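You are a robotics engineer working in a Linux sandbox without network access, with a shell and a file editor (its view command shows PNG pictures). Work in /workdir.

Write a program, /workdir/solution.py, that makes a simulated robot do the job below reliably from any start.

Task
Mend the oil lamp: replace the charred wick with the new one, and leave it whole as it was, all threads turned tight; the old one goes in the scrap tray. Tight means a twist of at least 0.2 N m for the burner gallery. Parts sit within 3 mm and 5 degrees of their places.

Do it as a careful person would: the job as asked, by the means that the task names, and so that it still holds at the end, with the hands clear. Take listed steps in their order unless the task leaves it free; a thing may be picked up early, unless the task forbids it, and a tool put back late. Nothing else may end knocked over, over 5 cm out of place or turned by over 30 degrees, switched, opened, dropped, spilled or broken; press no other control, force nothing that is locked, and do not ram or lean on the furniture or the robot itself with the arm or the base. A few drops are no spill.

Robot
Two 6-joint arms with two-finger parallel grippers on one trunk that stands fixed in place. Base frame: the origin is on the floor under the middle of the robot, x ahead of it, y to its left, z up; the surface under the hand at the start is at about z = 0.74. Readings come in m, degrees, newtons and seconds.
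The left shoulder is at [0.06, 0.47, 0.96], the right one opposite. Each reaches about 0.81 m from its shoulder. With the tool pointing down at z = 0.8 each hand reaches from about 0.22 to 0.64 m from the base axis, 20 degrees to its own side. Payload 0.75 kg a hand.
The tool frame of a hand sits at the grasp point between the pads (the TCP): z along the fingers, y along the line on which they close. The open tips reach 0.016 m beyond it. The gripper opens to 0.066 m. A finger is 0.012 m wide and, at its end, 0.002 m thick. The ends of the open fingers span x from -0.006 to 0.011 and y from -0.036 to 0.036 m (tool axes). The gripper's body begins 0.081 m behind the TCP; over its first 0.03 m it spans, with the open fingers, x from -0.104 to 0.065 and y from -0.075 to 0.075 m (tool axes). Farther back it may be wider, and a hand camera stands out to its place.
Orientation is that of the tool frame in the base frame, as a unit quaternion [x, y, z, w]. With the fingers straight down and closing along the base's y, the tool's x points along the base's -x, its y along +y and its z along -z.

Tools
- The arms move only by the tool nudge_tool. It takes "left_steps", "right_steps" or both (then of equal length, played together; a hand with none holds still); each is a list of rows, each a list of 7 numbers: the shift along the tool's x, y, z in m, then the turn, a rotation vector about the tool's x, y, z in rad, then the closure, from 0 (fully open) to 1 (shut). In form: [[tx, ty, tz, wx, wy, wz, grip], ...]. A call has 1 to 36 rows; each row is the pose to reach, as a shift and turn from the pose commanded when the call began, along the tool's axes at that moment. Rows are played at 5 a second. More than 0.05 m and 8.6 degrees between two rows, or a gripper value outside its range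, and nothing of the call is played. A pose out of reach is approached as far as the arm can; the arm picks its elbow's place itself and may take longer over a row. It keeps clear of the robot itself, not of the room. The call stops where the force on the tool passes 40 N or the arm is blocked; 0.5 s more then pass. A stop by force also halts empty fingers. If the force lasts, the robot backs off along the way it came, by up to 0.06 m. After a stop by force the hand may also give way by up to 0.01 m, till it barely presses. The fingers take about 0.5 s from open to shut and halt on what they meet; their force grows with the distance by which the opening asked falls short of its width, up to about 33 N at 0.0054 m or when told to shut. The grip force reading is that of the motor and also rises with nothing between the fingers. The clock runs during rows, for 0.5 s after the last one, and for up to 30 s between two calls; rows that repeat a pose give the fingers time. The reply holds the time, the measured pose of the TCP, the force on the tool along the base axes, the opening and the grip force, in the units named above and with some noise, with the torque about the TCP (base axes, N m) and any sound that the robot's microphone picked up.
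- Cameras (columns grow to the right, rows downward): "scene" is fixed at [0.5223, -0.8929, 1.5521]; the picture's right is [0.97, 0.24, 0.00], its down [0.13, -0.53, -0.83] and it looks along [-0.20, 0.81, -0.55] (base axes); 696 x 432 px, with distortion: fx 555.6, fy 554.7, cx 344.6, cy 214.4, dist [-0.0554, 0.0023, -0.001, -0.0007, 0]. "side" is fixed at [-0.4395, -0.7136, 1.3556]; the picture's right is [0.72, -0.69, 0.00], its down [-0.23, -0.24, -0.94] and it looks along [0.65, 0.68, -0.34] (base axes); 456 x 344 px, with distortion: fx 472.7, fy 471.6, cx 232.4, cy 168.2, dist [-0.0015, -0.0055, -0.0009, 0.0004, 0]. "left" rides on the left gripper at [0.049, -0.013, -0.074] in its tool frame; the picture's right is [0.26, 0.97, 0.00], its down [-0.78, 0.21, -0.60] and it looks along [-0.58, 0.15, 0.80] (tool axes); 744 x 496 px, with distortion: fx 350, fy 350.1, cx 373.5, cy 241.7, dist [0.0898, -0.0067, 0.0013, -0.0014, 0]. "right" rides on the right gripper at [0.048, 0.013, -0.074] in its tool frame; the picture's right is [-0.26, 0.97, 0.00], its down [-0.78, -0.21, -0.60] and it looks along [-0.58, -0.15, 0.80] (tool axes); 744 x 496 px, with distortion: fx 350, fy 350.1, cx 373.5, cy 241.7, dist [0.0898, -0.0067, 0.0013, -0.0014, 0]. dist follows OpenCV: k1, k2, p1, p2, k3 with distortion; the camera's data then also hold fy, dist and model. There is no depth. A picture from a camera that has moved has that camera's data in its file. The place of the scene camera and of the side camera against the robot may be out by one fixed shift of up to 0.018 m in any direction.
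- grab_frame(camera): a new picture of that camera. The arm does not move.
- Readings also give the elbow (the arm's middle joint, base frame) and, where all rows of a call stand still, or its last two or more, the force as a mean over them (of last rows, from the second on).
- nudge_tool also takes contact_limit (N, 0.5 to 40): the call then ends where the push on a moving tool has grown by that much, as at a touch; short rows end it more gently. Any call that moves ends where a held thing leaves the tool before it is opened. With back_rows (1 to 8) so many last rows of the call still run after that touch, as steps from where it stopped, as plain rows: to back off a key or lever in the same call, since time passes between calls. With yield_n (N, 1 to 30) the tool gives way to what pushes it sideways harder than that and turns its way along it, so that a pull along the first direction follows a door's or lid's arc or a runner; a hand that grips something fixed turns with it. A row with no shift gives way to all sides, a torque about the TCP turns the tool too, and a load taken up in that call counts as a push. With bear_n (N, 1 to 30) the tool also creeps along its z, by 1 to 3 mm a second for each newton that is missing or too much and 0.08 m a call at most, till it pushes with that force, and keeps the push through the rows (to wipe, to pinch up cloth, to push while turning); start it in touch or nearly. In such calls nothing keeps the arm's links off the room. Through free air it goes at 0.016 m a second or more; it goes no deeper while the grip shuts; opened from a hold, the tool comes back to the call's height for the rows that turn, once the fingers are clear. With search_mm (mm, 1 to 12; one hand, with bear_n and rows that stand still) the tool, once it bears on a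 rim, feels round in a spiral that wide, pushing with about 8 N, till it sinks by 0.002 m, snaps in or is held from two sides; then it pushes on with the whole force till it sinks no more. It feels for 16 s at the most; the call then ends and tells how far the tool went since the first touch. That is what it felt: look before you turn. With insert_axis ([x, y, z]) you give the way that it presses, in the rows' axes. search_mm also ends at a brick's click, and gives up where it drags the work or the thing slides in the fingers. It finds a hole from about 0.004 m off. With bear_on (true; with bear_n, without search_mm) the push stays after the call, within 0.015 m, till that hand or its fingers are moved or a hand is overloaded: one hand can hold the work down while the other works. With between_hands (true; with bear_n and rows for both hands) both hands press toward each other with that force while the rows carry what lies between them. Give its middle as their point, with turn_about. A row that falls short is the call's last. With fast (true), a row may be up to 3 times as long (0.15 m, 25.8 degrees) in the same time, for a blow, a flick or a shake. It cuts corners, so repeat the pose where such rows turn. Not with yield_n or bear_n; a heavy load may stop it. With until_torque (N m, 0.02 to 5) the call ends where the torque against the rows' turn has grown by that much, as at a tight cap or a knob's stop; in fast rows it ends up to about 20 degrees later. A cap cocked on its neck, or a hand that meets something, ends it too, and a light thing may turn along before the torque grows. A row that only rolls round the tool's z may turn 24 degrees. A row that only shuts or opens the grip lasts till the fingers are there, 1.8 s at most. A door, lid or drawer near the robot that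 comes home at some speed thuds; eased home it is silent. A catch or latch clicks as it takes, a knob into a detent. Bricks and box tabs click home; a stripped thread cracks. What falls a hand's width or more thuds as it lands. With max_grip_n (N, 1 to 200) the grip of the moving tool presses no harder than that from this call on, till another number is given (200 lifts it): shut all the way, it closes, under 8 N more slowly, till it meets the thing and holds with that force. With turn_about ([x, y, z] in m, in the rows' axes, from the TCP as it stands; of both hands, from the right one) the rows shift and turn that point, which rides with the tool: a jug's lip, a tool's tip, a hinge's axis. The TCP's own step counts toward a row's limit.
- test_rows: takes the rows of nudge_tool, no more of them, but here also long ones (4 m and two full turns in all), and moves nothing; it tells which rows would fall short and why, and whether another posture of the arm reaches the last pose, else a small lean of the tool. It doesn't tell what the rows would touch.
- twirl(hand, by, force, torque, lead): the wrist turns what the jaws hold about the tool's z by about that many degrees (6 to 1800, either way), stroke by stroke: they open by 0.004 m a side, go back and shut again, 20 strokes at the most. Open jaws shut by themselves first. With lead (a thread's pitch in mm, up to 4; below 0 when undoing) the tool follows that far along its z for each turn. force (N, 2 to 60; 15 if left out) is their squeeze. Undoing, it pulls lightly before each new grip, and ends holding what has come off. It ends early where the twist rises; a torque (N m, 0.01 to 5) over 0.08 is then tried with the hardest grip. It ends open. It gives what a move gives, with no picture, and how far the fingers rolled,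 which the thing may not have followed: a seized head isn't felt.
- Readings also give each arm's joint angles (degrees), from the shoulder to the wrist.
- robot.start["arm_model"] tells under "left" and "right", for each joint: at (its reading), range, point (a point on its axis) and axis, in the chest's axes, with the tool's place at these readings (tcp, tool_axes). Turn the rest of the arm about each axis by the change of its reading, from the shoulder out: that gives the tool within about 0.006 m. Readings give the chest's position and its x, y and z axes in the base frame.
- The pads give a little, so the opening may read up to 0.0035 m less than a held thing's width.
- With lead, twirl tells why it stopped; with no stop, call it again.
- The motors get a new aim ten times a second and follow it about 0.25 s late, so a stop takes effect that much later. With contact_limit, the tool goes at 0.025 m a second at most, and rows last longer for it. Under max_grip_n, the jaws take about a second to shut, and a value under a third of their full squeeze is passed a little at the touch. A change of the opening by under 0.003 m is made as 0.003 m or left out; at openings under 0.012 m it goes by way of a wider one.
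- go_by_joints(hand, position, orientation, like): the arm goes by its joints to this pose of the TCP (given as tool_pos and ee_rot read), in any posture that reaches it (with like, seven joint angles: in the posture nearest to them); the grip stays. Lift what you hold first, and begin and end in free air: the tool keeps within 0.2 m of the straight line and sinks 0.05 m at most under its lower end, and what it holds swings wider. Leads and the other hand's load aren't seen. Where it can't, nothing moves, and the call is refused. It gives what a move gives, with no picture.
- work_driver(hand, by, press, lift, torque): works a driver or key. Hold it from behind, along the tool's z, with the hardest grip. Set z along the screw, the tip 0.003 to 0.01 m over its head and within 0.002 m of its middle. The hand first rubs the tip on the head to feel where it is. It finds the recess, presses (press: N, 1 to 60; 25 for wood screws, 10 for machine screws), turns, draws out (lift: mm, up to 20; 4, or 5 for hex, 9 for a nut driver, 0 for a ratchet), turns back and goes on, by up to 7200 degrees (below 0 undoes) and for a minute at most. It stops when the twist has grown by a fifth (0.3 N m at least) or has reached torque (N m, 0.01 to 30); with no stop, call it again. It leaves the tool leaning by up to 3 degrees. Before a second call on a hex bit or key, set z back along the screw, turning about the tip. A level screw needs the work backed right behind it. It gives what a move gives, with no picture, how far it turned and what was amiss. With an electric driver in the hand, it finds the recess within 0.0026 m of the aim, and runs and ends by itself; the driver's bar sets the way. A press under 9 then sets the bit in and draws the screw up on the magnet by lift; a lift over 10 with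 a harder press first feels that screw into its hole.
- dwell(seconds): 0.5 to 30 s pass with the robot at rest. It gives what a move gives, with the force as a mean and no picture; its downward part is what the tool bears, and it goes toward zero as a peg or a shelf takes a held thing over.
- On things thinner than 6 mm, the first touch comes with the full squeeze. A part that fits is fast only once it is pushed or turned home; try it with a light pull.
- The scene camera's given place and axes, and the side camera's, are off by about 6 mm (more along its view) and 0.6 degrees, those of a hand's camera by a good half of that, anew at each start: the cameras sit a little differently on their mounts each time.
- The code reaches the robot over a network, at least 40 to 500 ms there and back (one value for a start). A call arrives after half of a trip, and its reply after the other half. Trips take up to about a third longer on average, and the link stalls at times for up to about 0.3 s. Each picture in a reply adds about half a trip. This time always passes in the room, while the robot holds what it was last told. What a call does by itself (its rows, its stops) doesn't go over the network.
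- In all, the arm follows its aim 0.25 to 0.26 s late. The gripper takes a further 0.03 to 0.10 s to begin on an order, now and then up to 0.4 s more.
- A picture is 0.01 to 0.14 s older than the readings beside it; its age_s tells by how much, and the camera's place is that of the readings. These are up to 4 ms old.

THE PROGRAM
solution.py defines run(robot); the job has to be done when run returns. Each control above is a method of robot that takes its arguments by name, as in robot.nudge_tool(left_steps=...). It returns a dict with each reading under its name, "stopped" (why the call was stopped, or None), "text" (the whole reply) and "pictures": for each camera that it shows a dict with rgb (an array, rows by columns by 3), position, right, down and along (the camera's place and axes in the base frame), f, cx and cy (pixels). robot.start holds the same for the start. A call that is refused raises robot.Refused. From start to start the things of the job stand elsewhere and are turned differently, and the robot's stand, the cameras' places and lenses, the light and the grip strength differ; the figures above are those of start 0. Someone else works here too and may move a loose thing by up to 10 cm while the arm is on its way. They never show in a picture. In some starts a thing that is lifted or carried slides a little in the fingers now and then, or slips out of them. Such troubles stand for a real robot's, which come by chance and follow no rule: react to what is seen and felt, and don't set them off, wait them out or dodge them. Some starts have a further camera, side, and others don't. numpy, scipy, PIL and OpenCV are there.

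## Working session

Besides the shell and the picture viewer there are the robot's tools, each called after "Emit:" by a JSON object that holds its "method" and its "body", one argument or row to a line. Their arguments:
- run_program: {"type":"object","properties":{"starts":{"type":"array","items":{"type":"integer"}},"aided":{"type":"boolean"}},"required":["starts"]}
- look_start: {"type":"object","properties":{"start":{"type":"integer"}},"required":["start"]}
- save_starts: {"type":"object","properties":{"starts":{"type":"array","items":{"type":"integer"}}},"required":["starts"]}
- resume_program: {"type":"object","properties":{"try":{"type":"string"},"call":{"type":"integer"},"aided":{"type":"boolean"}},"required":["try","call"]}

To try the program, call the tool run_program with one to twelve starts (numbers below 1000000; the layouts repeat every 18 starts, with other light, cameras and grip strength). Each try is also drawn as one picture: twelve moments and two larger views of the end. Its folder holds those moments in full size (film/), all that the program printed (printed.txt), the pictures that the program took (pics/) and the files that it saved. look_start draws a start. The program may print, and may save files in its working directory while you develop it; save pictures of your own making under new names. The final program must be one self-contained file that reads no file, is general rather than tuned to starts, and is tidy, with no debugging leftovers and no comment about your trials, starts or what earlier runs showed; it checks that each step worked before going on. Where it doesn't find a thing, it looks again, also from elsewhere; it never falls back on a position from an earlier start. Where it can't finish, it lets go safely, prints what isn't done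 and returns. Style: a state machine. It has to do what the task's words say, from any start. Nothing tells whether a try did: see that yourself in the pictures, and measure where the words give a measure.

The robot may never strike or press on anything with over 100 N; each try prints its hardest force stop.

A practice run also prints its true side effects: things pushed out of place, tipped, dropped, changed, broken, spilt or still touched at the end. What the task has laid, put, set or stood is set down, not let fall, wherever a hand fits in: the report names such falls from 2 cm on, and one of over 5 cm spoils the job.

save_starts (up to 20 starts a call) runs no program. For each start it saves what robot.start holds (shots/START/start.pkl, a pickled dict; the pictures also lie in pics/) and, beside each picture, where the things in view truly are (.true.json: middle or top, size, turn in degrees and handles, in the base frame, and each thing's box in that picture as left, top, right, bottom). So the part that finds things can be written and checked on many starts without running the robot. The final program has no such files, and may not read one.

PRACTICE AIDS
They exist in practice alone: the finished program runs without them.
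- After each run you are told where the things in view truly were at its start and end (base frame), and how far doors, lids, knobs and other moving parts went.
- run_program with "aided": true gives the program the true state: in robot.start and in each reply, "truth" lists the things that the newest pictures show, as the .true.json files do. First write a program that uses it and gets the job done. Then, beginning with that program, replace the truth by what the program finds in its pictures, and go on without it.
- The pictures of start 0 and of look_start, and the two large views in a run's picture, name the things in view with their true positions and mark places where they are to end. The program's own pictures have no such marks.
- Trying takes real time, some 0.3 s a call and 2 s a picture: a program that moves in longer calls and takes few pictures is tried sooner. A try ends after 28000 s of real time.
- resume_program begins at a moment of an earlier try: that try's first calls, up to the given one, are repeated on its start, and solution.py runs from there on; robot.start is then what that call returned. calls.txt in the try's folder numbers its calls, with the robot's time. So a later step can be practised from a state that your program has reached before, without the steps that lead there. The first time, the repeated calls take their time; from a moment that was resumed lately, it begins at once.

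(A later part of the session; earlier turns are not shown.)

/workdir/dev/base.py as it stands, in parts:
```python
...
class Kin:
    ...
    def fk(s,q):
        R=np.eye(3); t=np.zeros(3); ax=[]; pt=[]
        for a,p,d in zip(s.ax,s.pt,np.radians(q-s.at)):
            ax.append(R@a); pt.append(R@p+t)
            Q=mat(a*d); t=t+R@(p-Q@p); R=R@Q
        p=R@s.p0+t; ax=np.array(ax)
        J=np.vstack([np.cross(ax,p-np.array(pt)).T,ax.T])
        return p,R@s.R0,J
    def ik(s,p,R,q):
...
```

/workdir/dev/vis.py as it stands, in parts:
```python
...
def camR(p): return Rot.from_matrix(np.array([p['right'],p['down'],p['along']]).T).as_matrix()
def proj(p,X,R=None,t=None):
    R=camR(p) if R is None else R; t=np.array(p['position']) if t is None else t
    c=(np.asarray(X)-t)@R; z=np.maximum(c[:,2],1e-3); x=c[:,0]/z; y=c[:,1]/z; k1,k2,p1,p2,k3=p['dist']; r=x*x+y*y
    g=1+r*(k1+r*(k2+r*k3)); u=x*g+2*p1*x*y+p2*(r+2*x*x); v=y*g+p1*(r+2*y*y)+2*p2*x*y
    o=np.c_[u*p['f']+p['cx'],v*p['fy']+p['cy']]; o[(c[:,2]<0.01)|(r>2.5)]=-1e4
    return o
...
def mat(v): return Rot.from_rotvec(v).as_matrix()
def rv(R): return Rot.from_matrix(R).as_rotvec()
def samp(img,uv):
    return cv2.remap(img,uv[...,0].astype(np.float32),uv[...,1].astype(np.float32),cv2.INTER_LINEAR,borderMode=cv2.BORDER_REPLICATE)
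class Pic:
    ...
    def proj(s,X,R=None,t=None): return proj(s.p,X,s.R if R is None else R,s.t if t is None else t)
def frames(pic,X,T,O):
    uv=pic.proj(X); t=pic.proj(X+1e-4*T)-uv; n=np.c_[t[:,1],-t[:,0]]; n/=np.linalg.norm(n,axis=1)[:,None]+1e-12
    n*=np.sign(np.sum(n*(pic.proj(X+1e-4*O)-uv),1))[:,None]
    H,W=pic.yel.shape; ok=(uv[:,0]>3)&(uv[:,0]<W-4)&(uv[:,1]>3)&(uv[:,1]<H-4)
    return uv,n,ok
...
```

View /workdir/pics/m.jpg

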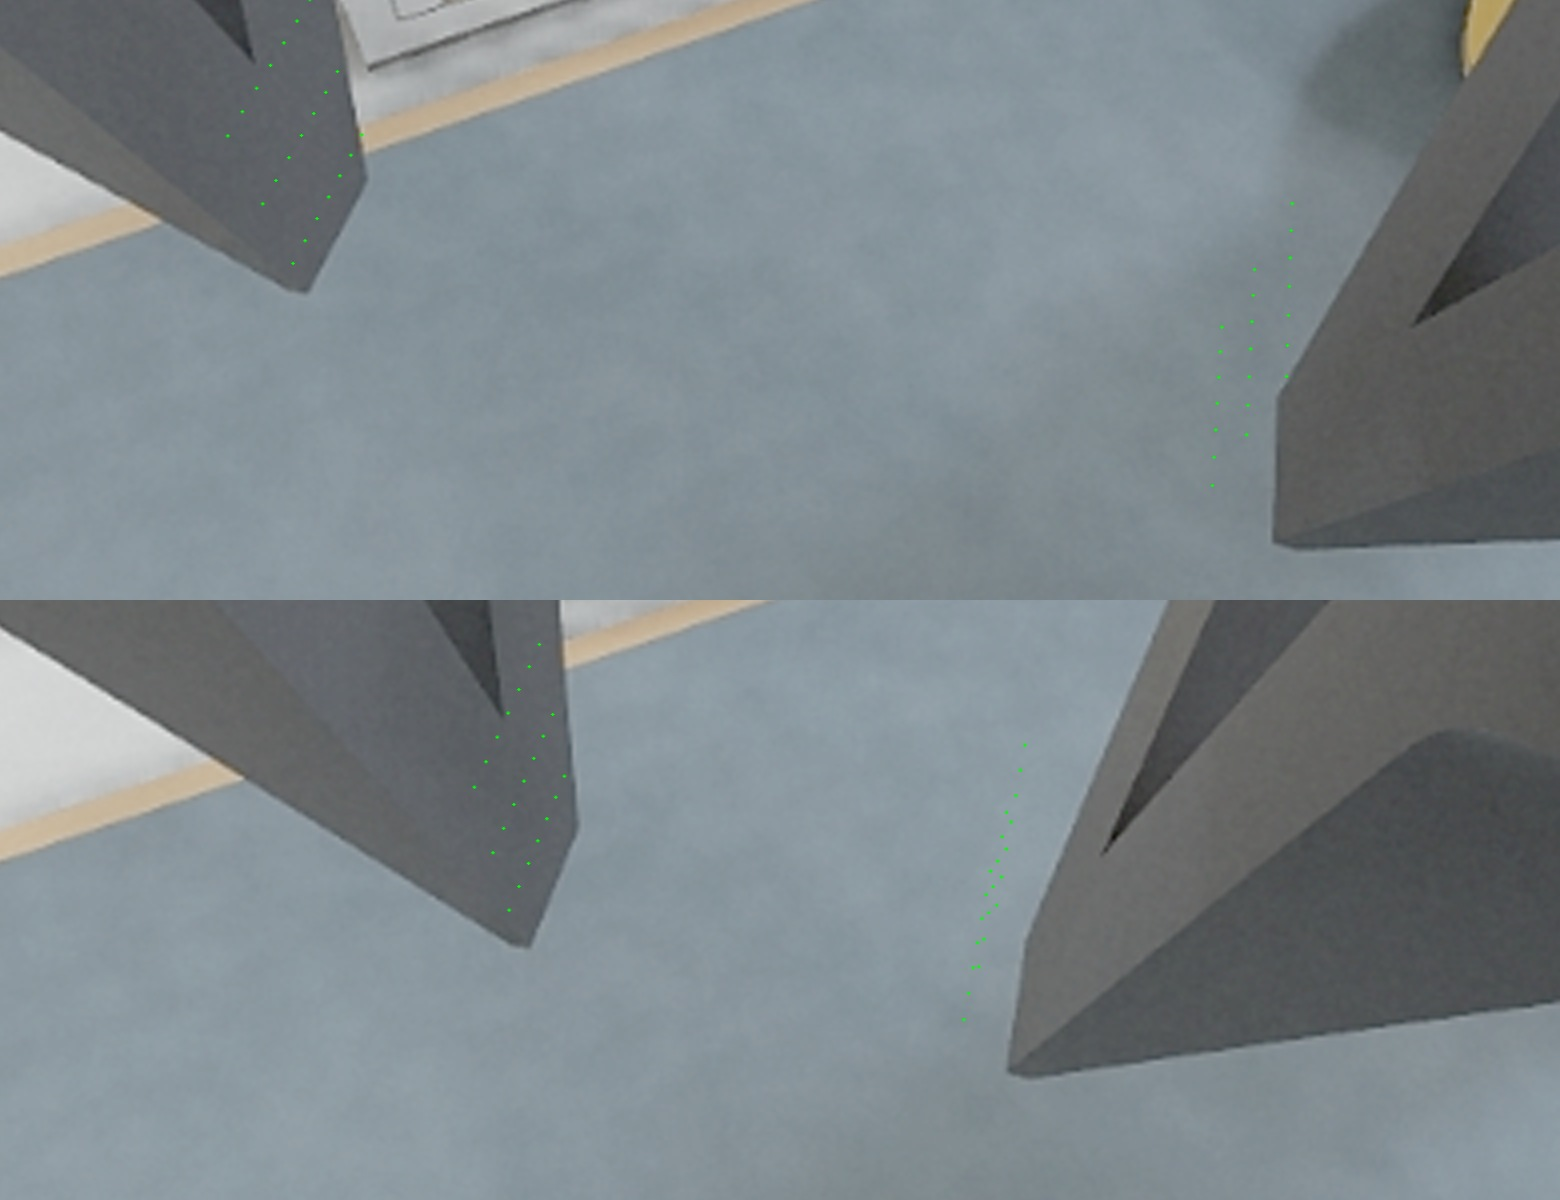

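```bash
cd /workdir; cat > dev/fit_finger.py <<'E'
exec(open('dev/vis.py').read())
from scipy.optimize import least_squares
g=np.array([6.,0.33,0.0,0.33,0.3,2.0,0.0])  # half width, far dx, far dy, near dx, near dy, thick, extra gap
def fing(g,gap,L=0.03):
    X=[];T=[];O=[]; s=np.linspace(0.002,L,20)[:,None]
    for sg in (-1,1):
        y=sg*(gap/2+g[6]/1e3); w=g[0]/1e3
        X.append(np.linspace([-w+0.001,y,0.016],[w-0.001,y,0.016],14)); T+=[[1,0,0]]*14; O+=[[0,-sg,0.3]]*14
        d=np.array([-g[1],sg*g[2],-1]); X.append([-w,y,0.016]+s*d); T+=[d]*20; O+=[[-1,-sg,0]]*20
        d=np.array([g[3],sg*g[4],-1]); X.append([w,y+sg*g[5]/1e3,0.016]+s*d); T+=[d]*20; O+=[[1,0,0]]*20
    return np.vstack(X),np.array(T,float),np.array(O,float)
def dark(pic,uv,n,half,sig):
    s=np.arange(-half-2,half+2.01,0.5); I=samp(pic.lum,uv[:,None]+n[:,None]*s[None,:,None]); gr=I[:,5:-3]-I[:,3:-5]; s=s[4:-4]
    sc=np.clip(gr,0,15)*np.exp(-0.5*(s/sig)**2)*(I[:,:-8]<70); pk=np.zeros(gr.shape,bool); pk[:,1:-1]=(gr[:,1:-1]>=gr[:,:-2])&(gr[:,1:-1]>gr[:,2:]); sc*=pk
    k=np.clip(sc.argmax(1),1,len(s)-2); i=np.arange(len(uv)); a,b,c=gr[i,k-1],gr[i,k],gr[i,k+1]
    return s[k]+0.25*(a-c)/np.minimum(a-2*b+c,-1e-6),sc[i,k]>2
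cams=[]
def add(views):
    ps=[]
    for p,rep,h in views:
        pic=Pic(p); R=Rot.from_quat(rep[h+'_ee_rot']).as_matrix(); t=np.array(rep[h+'_tool_pos']); pic.gap=rep[h+'_finger_gap']
        if not ps: R0,t0=R.T@pic.R,R.T@(pic.t-t)
        pic.R0,pic.t0=R0,t0; pic.R,pic.t=R0,t0; ps.append(pic)
    cams.append(dict(ps=ps,x=np.zeros(6),h=h))
for s in (0,8):
    st,log,pics=pickle.load(open(f'runs/005_start{s}/log.pkl','rb')); add([(f['pictures']['left'],rep,'left') for _,rep,f in pics[:4]])
for s in range(18):
    st=pickle.load(open(f'shots/{s}/start.pkl','rb'))
    for h in ('left','right'): add([(st['pictures'][h],st,h)])
def setp(c,x):
    for p in c['ps']: p.t=p.t0+x[:3]; p.R=mat(x[3:])@p.R0
for c in cams:
    pic=c['ps'][0]; X,T,O=fing(g,pic.gap,0.012); uv,n,ok=frames(pic,X,T,O); a=np.arange(-9,9.1,0.75)/1e3; D=np.stack(np.meshgrid(a,a,a),-1).reshape(-1,3)
    J=np.stack([pic.proj(X,None,pic.t+e)-uv for e in np.eye(3)*1e-3])/1e-3; P=uv+np.einsum('dk,knc->dnc',D,J); l=np.log(pic.lum+10)
    sc=np.clip(samp(l,P+3*n)-samp(l,P-3*n),-0.4,0.4).sum(1); c['x'][:3]=D[sc.argmax()]; setp(c,c['x'])
for half,sig in [(12,8),(8,5),(6,4),(4,2),(3,1.5),(2,1),(2,1),(2,1)]:
    HH=np.eye(7)*1.; bb=np.zeros(7); keep=[]; rr=[]
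    for c in cams:
        Pi=np.diag([1/0.004**2]*3+[1/0.005**2]*3)*0.5; A=Pi.copy(); b=-Pi@c['x']; Bm=np.zeros((6,7)); c['r']=[]
        for pic in c['ps']:
            X,T,O=fing(g,pic.gap); uv,n,ok=frames(pic,X,T,O); r,o2=dark(pic,uv,n,half,sig); w=(ok&o2)/(1+(r/(0.4*sig))**2)
            J=np.array([np.sum((pic.proj(X,mat(e[3:])@pic.R,pic.t+e[:3])-uv)*n,1)/1e-5 for e in np.eye(6)*1e-5]).T
            G=np.array([np.sum((pic.proj(fing(g+e,pic.gap)[0])-uv)*n,1)/1e-3 for e in np.eye(7)*1e-3]).T
            A+=J.T@(J*w[:,None]); b+=J.T@(w*r); Bm+=J.T@(G*w[:,None]); HH+=G.T@(G*w[:,None]); bb+=G.T@(w*r); rr.append(r[w>0]); c['r'].append(w.sum())
        Ai=np.linalg.inv(A); HH-=Bm.T@Ai@Bm; bb-=Bm.T@Ai@b; keep.append((Ai,Bm,b))
    x=np.linalg.solve(HH,bb); g+=x
    for c,(Ai,Bm,b) in zip(cams,keep): c['x']+=Ai@(b-Bm@x); setp(c,c['x'])
    print(g,np.median(abs(np.hstack(rr))))
A=np.array([np.r_[c['x'][:3]*1e3,np.degrees(c['x'][3:]),c['r'][0]] for c in cams]); print(np.round(A[[0,2,1,18,3,10,11]],2)); print(np.round(A[:,6]))
for h in (0,1): print(np.median(A[2+h::2],0),A[2+h::2].std(0))
E
python3 dev/fit_finger.py
```

```text
[ 4.3408  0.5041  0.1238  0.2947  0.2756  4.8176 -0.057 ] 4.151883855462074
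[ 4.393   0.4095  0.1159  0.2613  0.3147  4.4251 -0.1663] 1.3488113731145859
[ 4.7422  0.3612  0.0998  0.2211  0.39    2.9971 -0.0942] 0.35444240272045135
[ 4.8555  0.3578  0.0984  0.2088  0.4137  2.5099 -0.089 ] 0.13906079530715942
[ 4.8667  0.3579  0.0982  0.2068  0.417   2.4444 -0.0896] 0.10441386699676514
[ 4.868   0.3571  0.0978  0.207   0.4158  2.4494 -0.0885] 0.10197904706001282
[ 4.8683  0.3569  0.0977  0.207   0.4154  2.445  -0.0888] 0.09982059895992279
[ 4.867   0.3569  0.0977  0.2071  0.4152  2.4475 -0.0886] 0.10232650861144066
[[-4.7   3.33  2.2   0.23  0.16 -0.45 89.45]
 [-4.24  3.07  2.4   0.1   0.01 -0.46 96.12]
 [-0.56 -0.53 -5.99 -0.16 -0.02 -0.19 91.32]
 [-0.41 -0.12 -5.65 -0.09 -0.08 -0.19 92.48]
 [ 2.8   2.55  0.58 -0.08 -0.04  0.   96.26]
 [ 4.6   0.13 -9.1  -0.   -0.03 -0.08 96.08]
 [-1.16  1.02  1.87 -0.08  0.3   0.1  85.53]]
[89. 91. 96. 96. 89. 94. 98. 95. 94. 96. 96. 86. 96. 91. 88. 89. 92. 94. 92. 92. 97. 92. 95. 91. 86. 91. 94. 92. 91. 90. 91. 93. 93. 94. 90. 89. 93. 96.]
[-3.3239  0.9732 -0.3239 -0.0709 -0.0126 -0.1559 93.2   ] [3.3434 2.3464 3.1163 0.1213 0.184  0.1909 3.1745]
[-3.0619 -0.0355  0.4604 -0.06   -0.0663 -0.0046 92.0229] [2.428  1.6167 3.4256 0.1519 0.1879 0.1334 2.7779]
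```

```bash
cd /workdir
cat > /tmp/u.py <<'E'
exec(open('dev/base.py').read()); exec(open('dev/vis.py').read())
from scipy.optimize import least_squares
P=pickle.load(open('dev/poses2.pkl','rb'))
def grav(k,q):
    R=np.eye(3); t=np.zeros(3); ax=[]; pt=[]
    for a,p,d in zip(k.ax,k.pt,np.radians(q-k.at)):
        ax.append(R@a); pt.append(R@p+t); Q=mat(a*d); t=t+R@(p-Q@p); R=R@Q
    tcp=R@k.p0+t; Rt=R@k.R0
    ms=[(1,0.8,(pt[1]+pt[2])/2),(2,0.35,(pt[2]+pt[3])/2),(3,0.4,(pt[3]+pt[4])/2),(4,0.12,(pt[4]+pt[5])/2),(5,0.6,tcp-0.11*Rt[:,2])]
    return np.array([sum(m*9.81*np.cross(c-pt[j],[0,0,-1])@ax[j] for l,m,c in ms if l>=j) for j in range(6)])
for s in (0,4,8):
    st,log=pickle.load(open(f'runs/004_start{s}/log.pkl','rb')); h='left'
    k=Kin(st,h); D=[]; p=st['pictures'][h]; Rm=k.R0.T@camR(p); tm=k.R0.T@(p['position']-k.p0)
    for (hh,cp,cR,rep,f),(R,t,cov) in zip(log,P[s]):
        if hh!=h: continue
        p=f['pictures'][h]; q=np.array(rep[h+'_joint angles'])[k.idx]; Rt=camR(p)@Rm.T; q=k.ik(p['position']-Rt@tm,Rt,q)[0]
        W=np.linalg.cholesky(np.linalg.inv(cov*0.5**2+np.diag([1.5e-4]*3+[3e-4]*3)**2)).T
        D.append((q,grav(k,q),R,t,W))
    def res(x,raw=False):
        o=[]
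        for q,g,R,t,W in D:
            p,Rt,_=k.fk(q+x[:6]+x[18:24]*g+x[24:30]*(q-k.at)/57.3); B=mat(np.radians(x[15:18])); c=k.pt[1]
            tt=B@(p+Rt@(tm+x[6:9]/1e3)-c)+c+x[12:15]/1e3; RR=B@Rt@mat(np.radians(x[9:12]))@Rm
            e=np.r_[t-tt,rv(R@RR.T)]; o.append(e if raw else W@e)
        return np.array(o) if raw else np.hstack(o)
    for name,sd in dict(off=[3]*6+[4]*3+[.3]*3+[0]*6+[0]*12,base=[3]*6+[4]*3+[.3]*3+[8]*3+[1]*3+[0]*12,bt=[3]*6+[4]*3+[.3]*3+[8]*3+[0]*3+[0]*12,sag=[3]*6+[4]*3+[.3]*3+[0]*6+[1]*6+[0]*6,both=[3]*6+[4]*3+[.3]*3+[8]*3+[1]*3+[1]*6+[0]*6,gain=[3]*6+[4]*3+[.3]*3+[8]*3+[1]*3+[1]*6+[1]*6).items():
        sd=np.array(sd,float); ix=sd>0
        def X(y): x=np.zeros(30); x[ix]=y*sd[ix]; return x
        r=least_squares(lambda y:np.r_[res(X(y)),y],np.zeros(ix.sum()),loss='soft_l1',f_scale=2,max_nfev=8); x=X(r.x); e=res(x,True)
        print(s,name,'cost %.0f'%r.cost,np.round(np.median(abs(e[:,:3]),0)*1e3,2),np.round(np.degrees(np.median(abs(e[:,3:]),0)),2))
        if name in('both',): print('    off',np.round(x[:6],2),'cam',np.round(x[6:12],2),'base',np.round(x[12:18],2),'sag',np.round(x[18:24],2))
E
python3 /tmp/u.py
```

```text
0 off cost 528 [0.46 1.28 0.36] [0.09 0.05 0.04]
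0 base cost 690 [0.33 1.31 0.53] [0.12 0.07 0.05]
0 bt cost 650 [0.37 1.43 0.62] [0.12 0.07 0.04]
0 sag cost 1268 [0.96 1.84 0.51] [0.08 0.21 0.05]
0 both cost 680 [0.73 1.41 0.2 ] [0.12 0.07 0.04]
    off [ 0.18  0.23  0.1  -0.9  -0.98  1.94] cam [-0.42 -0.09  0.39 -0.    0.   -0.02] base [-0.62 -2.01 -1.38  0.07  0.03 -0.02] sag [ 0.   -0.05 -0.02  0.02  0.   -0.  ]
0 gain cost 714 [1.47 1.08 0.49] [0.12 0.23 0.06]
4 off cost 1350 [1.2  1.51 1.53] [0.05 0.12 0.04]
4 base cost 2015 [2.44 1.18 1.36] [0.11 0.15 0.06]
4 bt cost 1567 [2.72 1.08 1.48] [0.05 0.08 0.05]
4 sag cost 2891 [4.6  1.76 1.83] [0.12 0.22 0.05]
4 both cost 1778 [1.47 1.3  1.66] [0.17 0.13 0.05]
    off [-0.34 -0.98  0.82  0.15 -1.4   3.6 ] cam [ 1.73 -0.84 -0.92  0.01  0.02 -0.03] base [-4.15  0.67  1.8  -0.09  0.07  0.04] sag [-0.   -0.14  0.07  0.05 -0.02 -0.  ]
4 gain cost 3041 [2.54 1.66 2.21] [0.09 0.48 0.21]
8 off cost 1829 [2.8  1.48 1.17] [0.18 0.45 0.05]
8 base cost 985 [0.4  0.93 0.67] [0.05 0.2  0.05]
8 bt cost 1099 [0.87 0.54 0.96] [0.13 0.06 0.14]
8 sag cost 2037 [3.37 1.96 0.99] [0.17 0.55 0.06]
8 both cost 1325 [0.66 1.81 0.84] [0.11 0.1  0.09]
    off [-0.86  0.56 -0.56  1.23  3.5  -1.91] cam [ 0.28  1.33 -0.79  0.01 -0.    0.01] base [ 4.49  2.68  3.45 -0.13 -0.01  0.1 ] sag [ 0.   -0.03 -0.05 -0.05  0.02 -0.  ]
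8 gain cost 987 [1.25 0.68 0.68] [0.07 0.24 0.06]
```

```bash
cd /workdir; python3 - <<'E'
s=open('/tmp/u.py').read()
a=s.index("        r=least_squares"); b=s.index("        print(s,name")
s=s[:a]+'''        y=np.zeros(ix.sum()); w=1
        for it in range(6):
            r=res(X(y)); J=np.array([res(X(y+d))-r for d in np.eye(len(y))*1e-4]).T/1e-4; w=np.ones(len(r)) if it<2 else 1/(1+(r/3)**2)
            y-=np.linalg.solve(J.T@(J*w[:,None])+np.eye(len(y)),J.T@(w*r)+y)
        x=X(y); e=res(x,True); cost=np.sum(9*np.log(1+(r/3)**2))
'''+s[b:].replace('r.cost','cost').replace("in('both',)","in('both','base')")
open('/tmp/u.py','w').write(s)
E
python3 /tmp/u.py
```

```text
0 off cost 536 [0.31 0.5  0.26] [0.05 0.03 0.04]
0 base cost 308 [0.31 0.34 0.31] [0.03 0.06 0.02]
    off [ 0.35 -0.52  0.19 -1.1  -1.07  2.2 ] cam [-1.34  3.6   3.08  0.06  0.08 -0.04] base [-2.77 -1.31  0.77 -0.02  0.45 -0.04] sag [0. 0. 0. 0. 0. 0.]
0 bt cost 437 [0.19 0.45 0.25] [0.05 0.05 0.03]
0 sag cost 508 [0.31 0.51 0.21] [0.05 0.04 0.05]
0 both cost 306 [0.29 0.34 0.29] [0.03 0.05 0.02]
    off [ 0.34 -0.48  0.14 -1.11 -1.06  2.19] cam [-1.32  3.67  2.98  0.07  0.08 -0.04] base [-3.   -1.31  0.64 -0.01  0.45 -0.04] sag [ 0.   -0.01  0.   -0.09 -0.2  -0.01]
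0 gain cost 273 [0.17 0.26 0.28] [0.03 0.03 0.02]
4 off cost 724 [0.3  0.68 0.68] [0.04 0.06 0.03]
4 base cost 234 [0.28 0.18 0.22] [0.02 0.05 0.02]
    off [ 0.16 -0.42 -0.19 -0.17 -1.46  4.3 ] cam [ 7.74  0.62 -8.67 -0.17 -0.07 -0.05] base [-6.06  0.13 -0.29 -0.15  0.49 -0.02] sag [0. 0. 0. 0. 0. 0.]
4 bt cost 496 [0.38 0.33 0.34] [0.04 0.09 0.03]
4 sag cost 615 [0.38 0.63 0.38] [0.05 0.06 0.03]
4 both cost 231 [0.29 0.17 0.23] [0.02 0.06 0.02]
    off [ 0.15 -0.37 -0.2  -0.18 -1.45  4.29] cam [ 7.72  0.71 -8.62 -0.17 -0.07 -0.05] base [-6.39  0.16 -0.19 -0.13  0.53 -0.02] sag [ 0.   -0.01 -0.01 -0.09  0.04 -0.01]
4 gain cost 225 [0.27 0.17 0.22] [0.03 0.06 0.02]
8 off cost 1209 [0.27 0.98 1.02] [0.06 0.05 0.02]
8 base cost 423 [0.17 0.21 0.13] [0.03 0.05 0.02]
    off [-0.41  0.45 -0.18  1.56  3.41 -1.62] cam [ 2.38 -0.04 -5.69 -0.01 -0.01  0.01] base [10.06  1.79 -0.33 -0.05 -0.4   0.05] sag [0. 0. 0. 0. 0. 0.]
8 bt cost 503 [0.27 0.21 0.16] [0.04 0.06 0.02]
8 sag cost 998 [0.16 0.82 0.46] [0.06 0.06 0.03]
8 both cost 416 [0.16 0.19 0.16] [0.02 0.04 0.02]
    off [-0.42  0.33 -0.06  1.56  3.46 -1.63] cam [ 2.4  -0.03 -6.08 -0.02 -0.    0.01] base [10.18  1.66 -0.95 -0.02 -0.36  0.05] sag [ 0.    0.01 -0.04 -0.14 -0.03 -0.01]
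8 gain cost 398 [0.16 0.21 0.2 ] [0.03 0.03 0.02]
```

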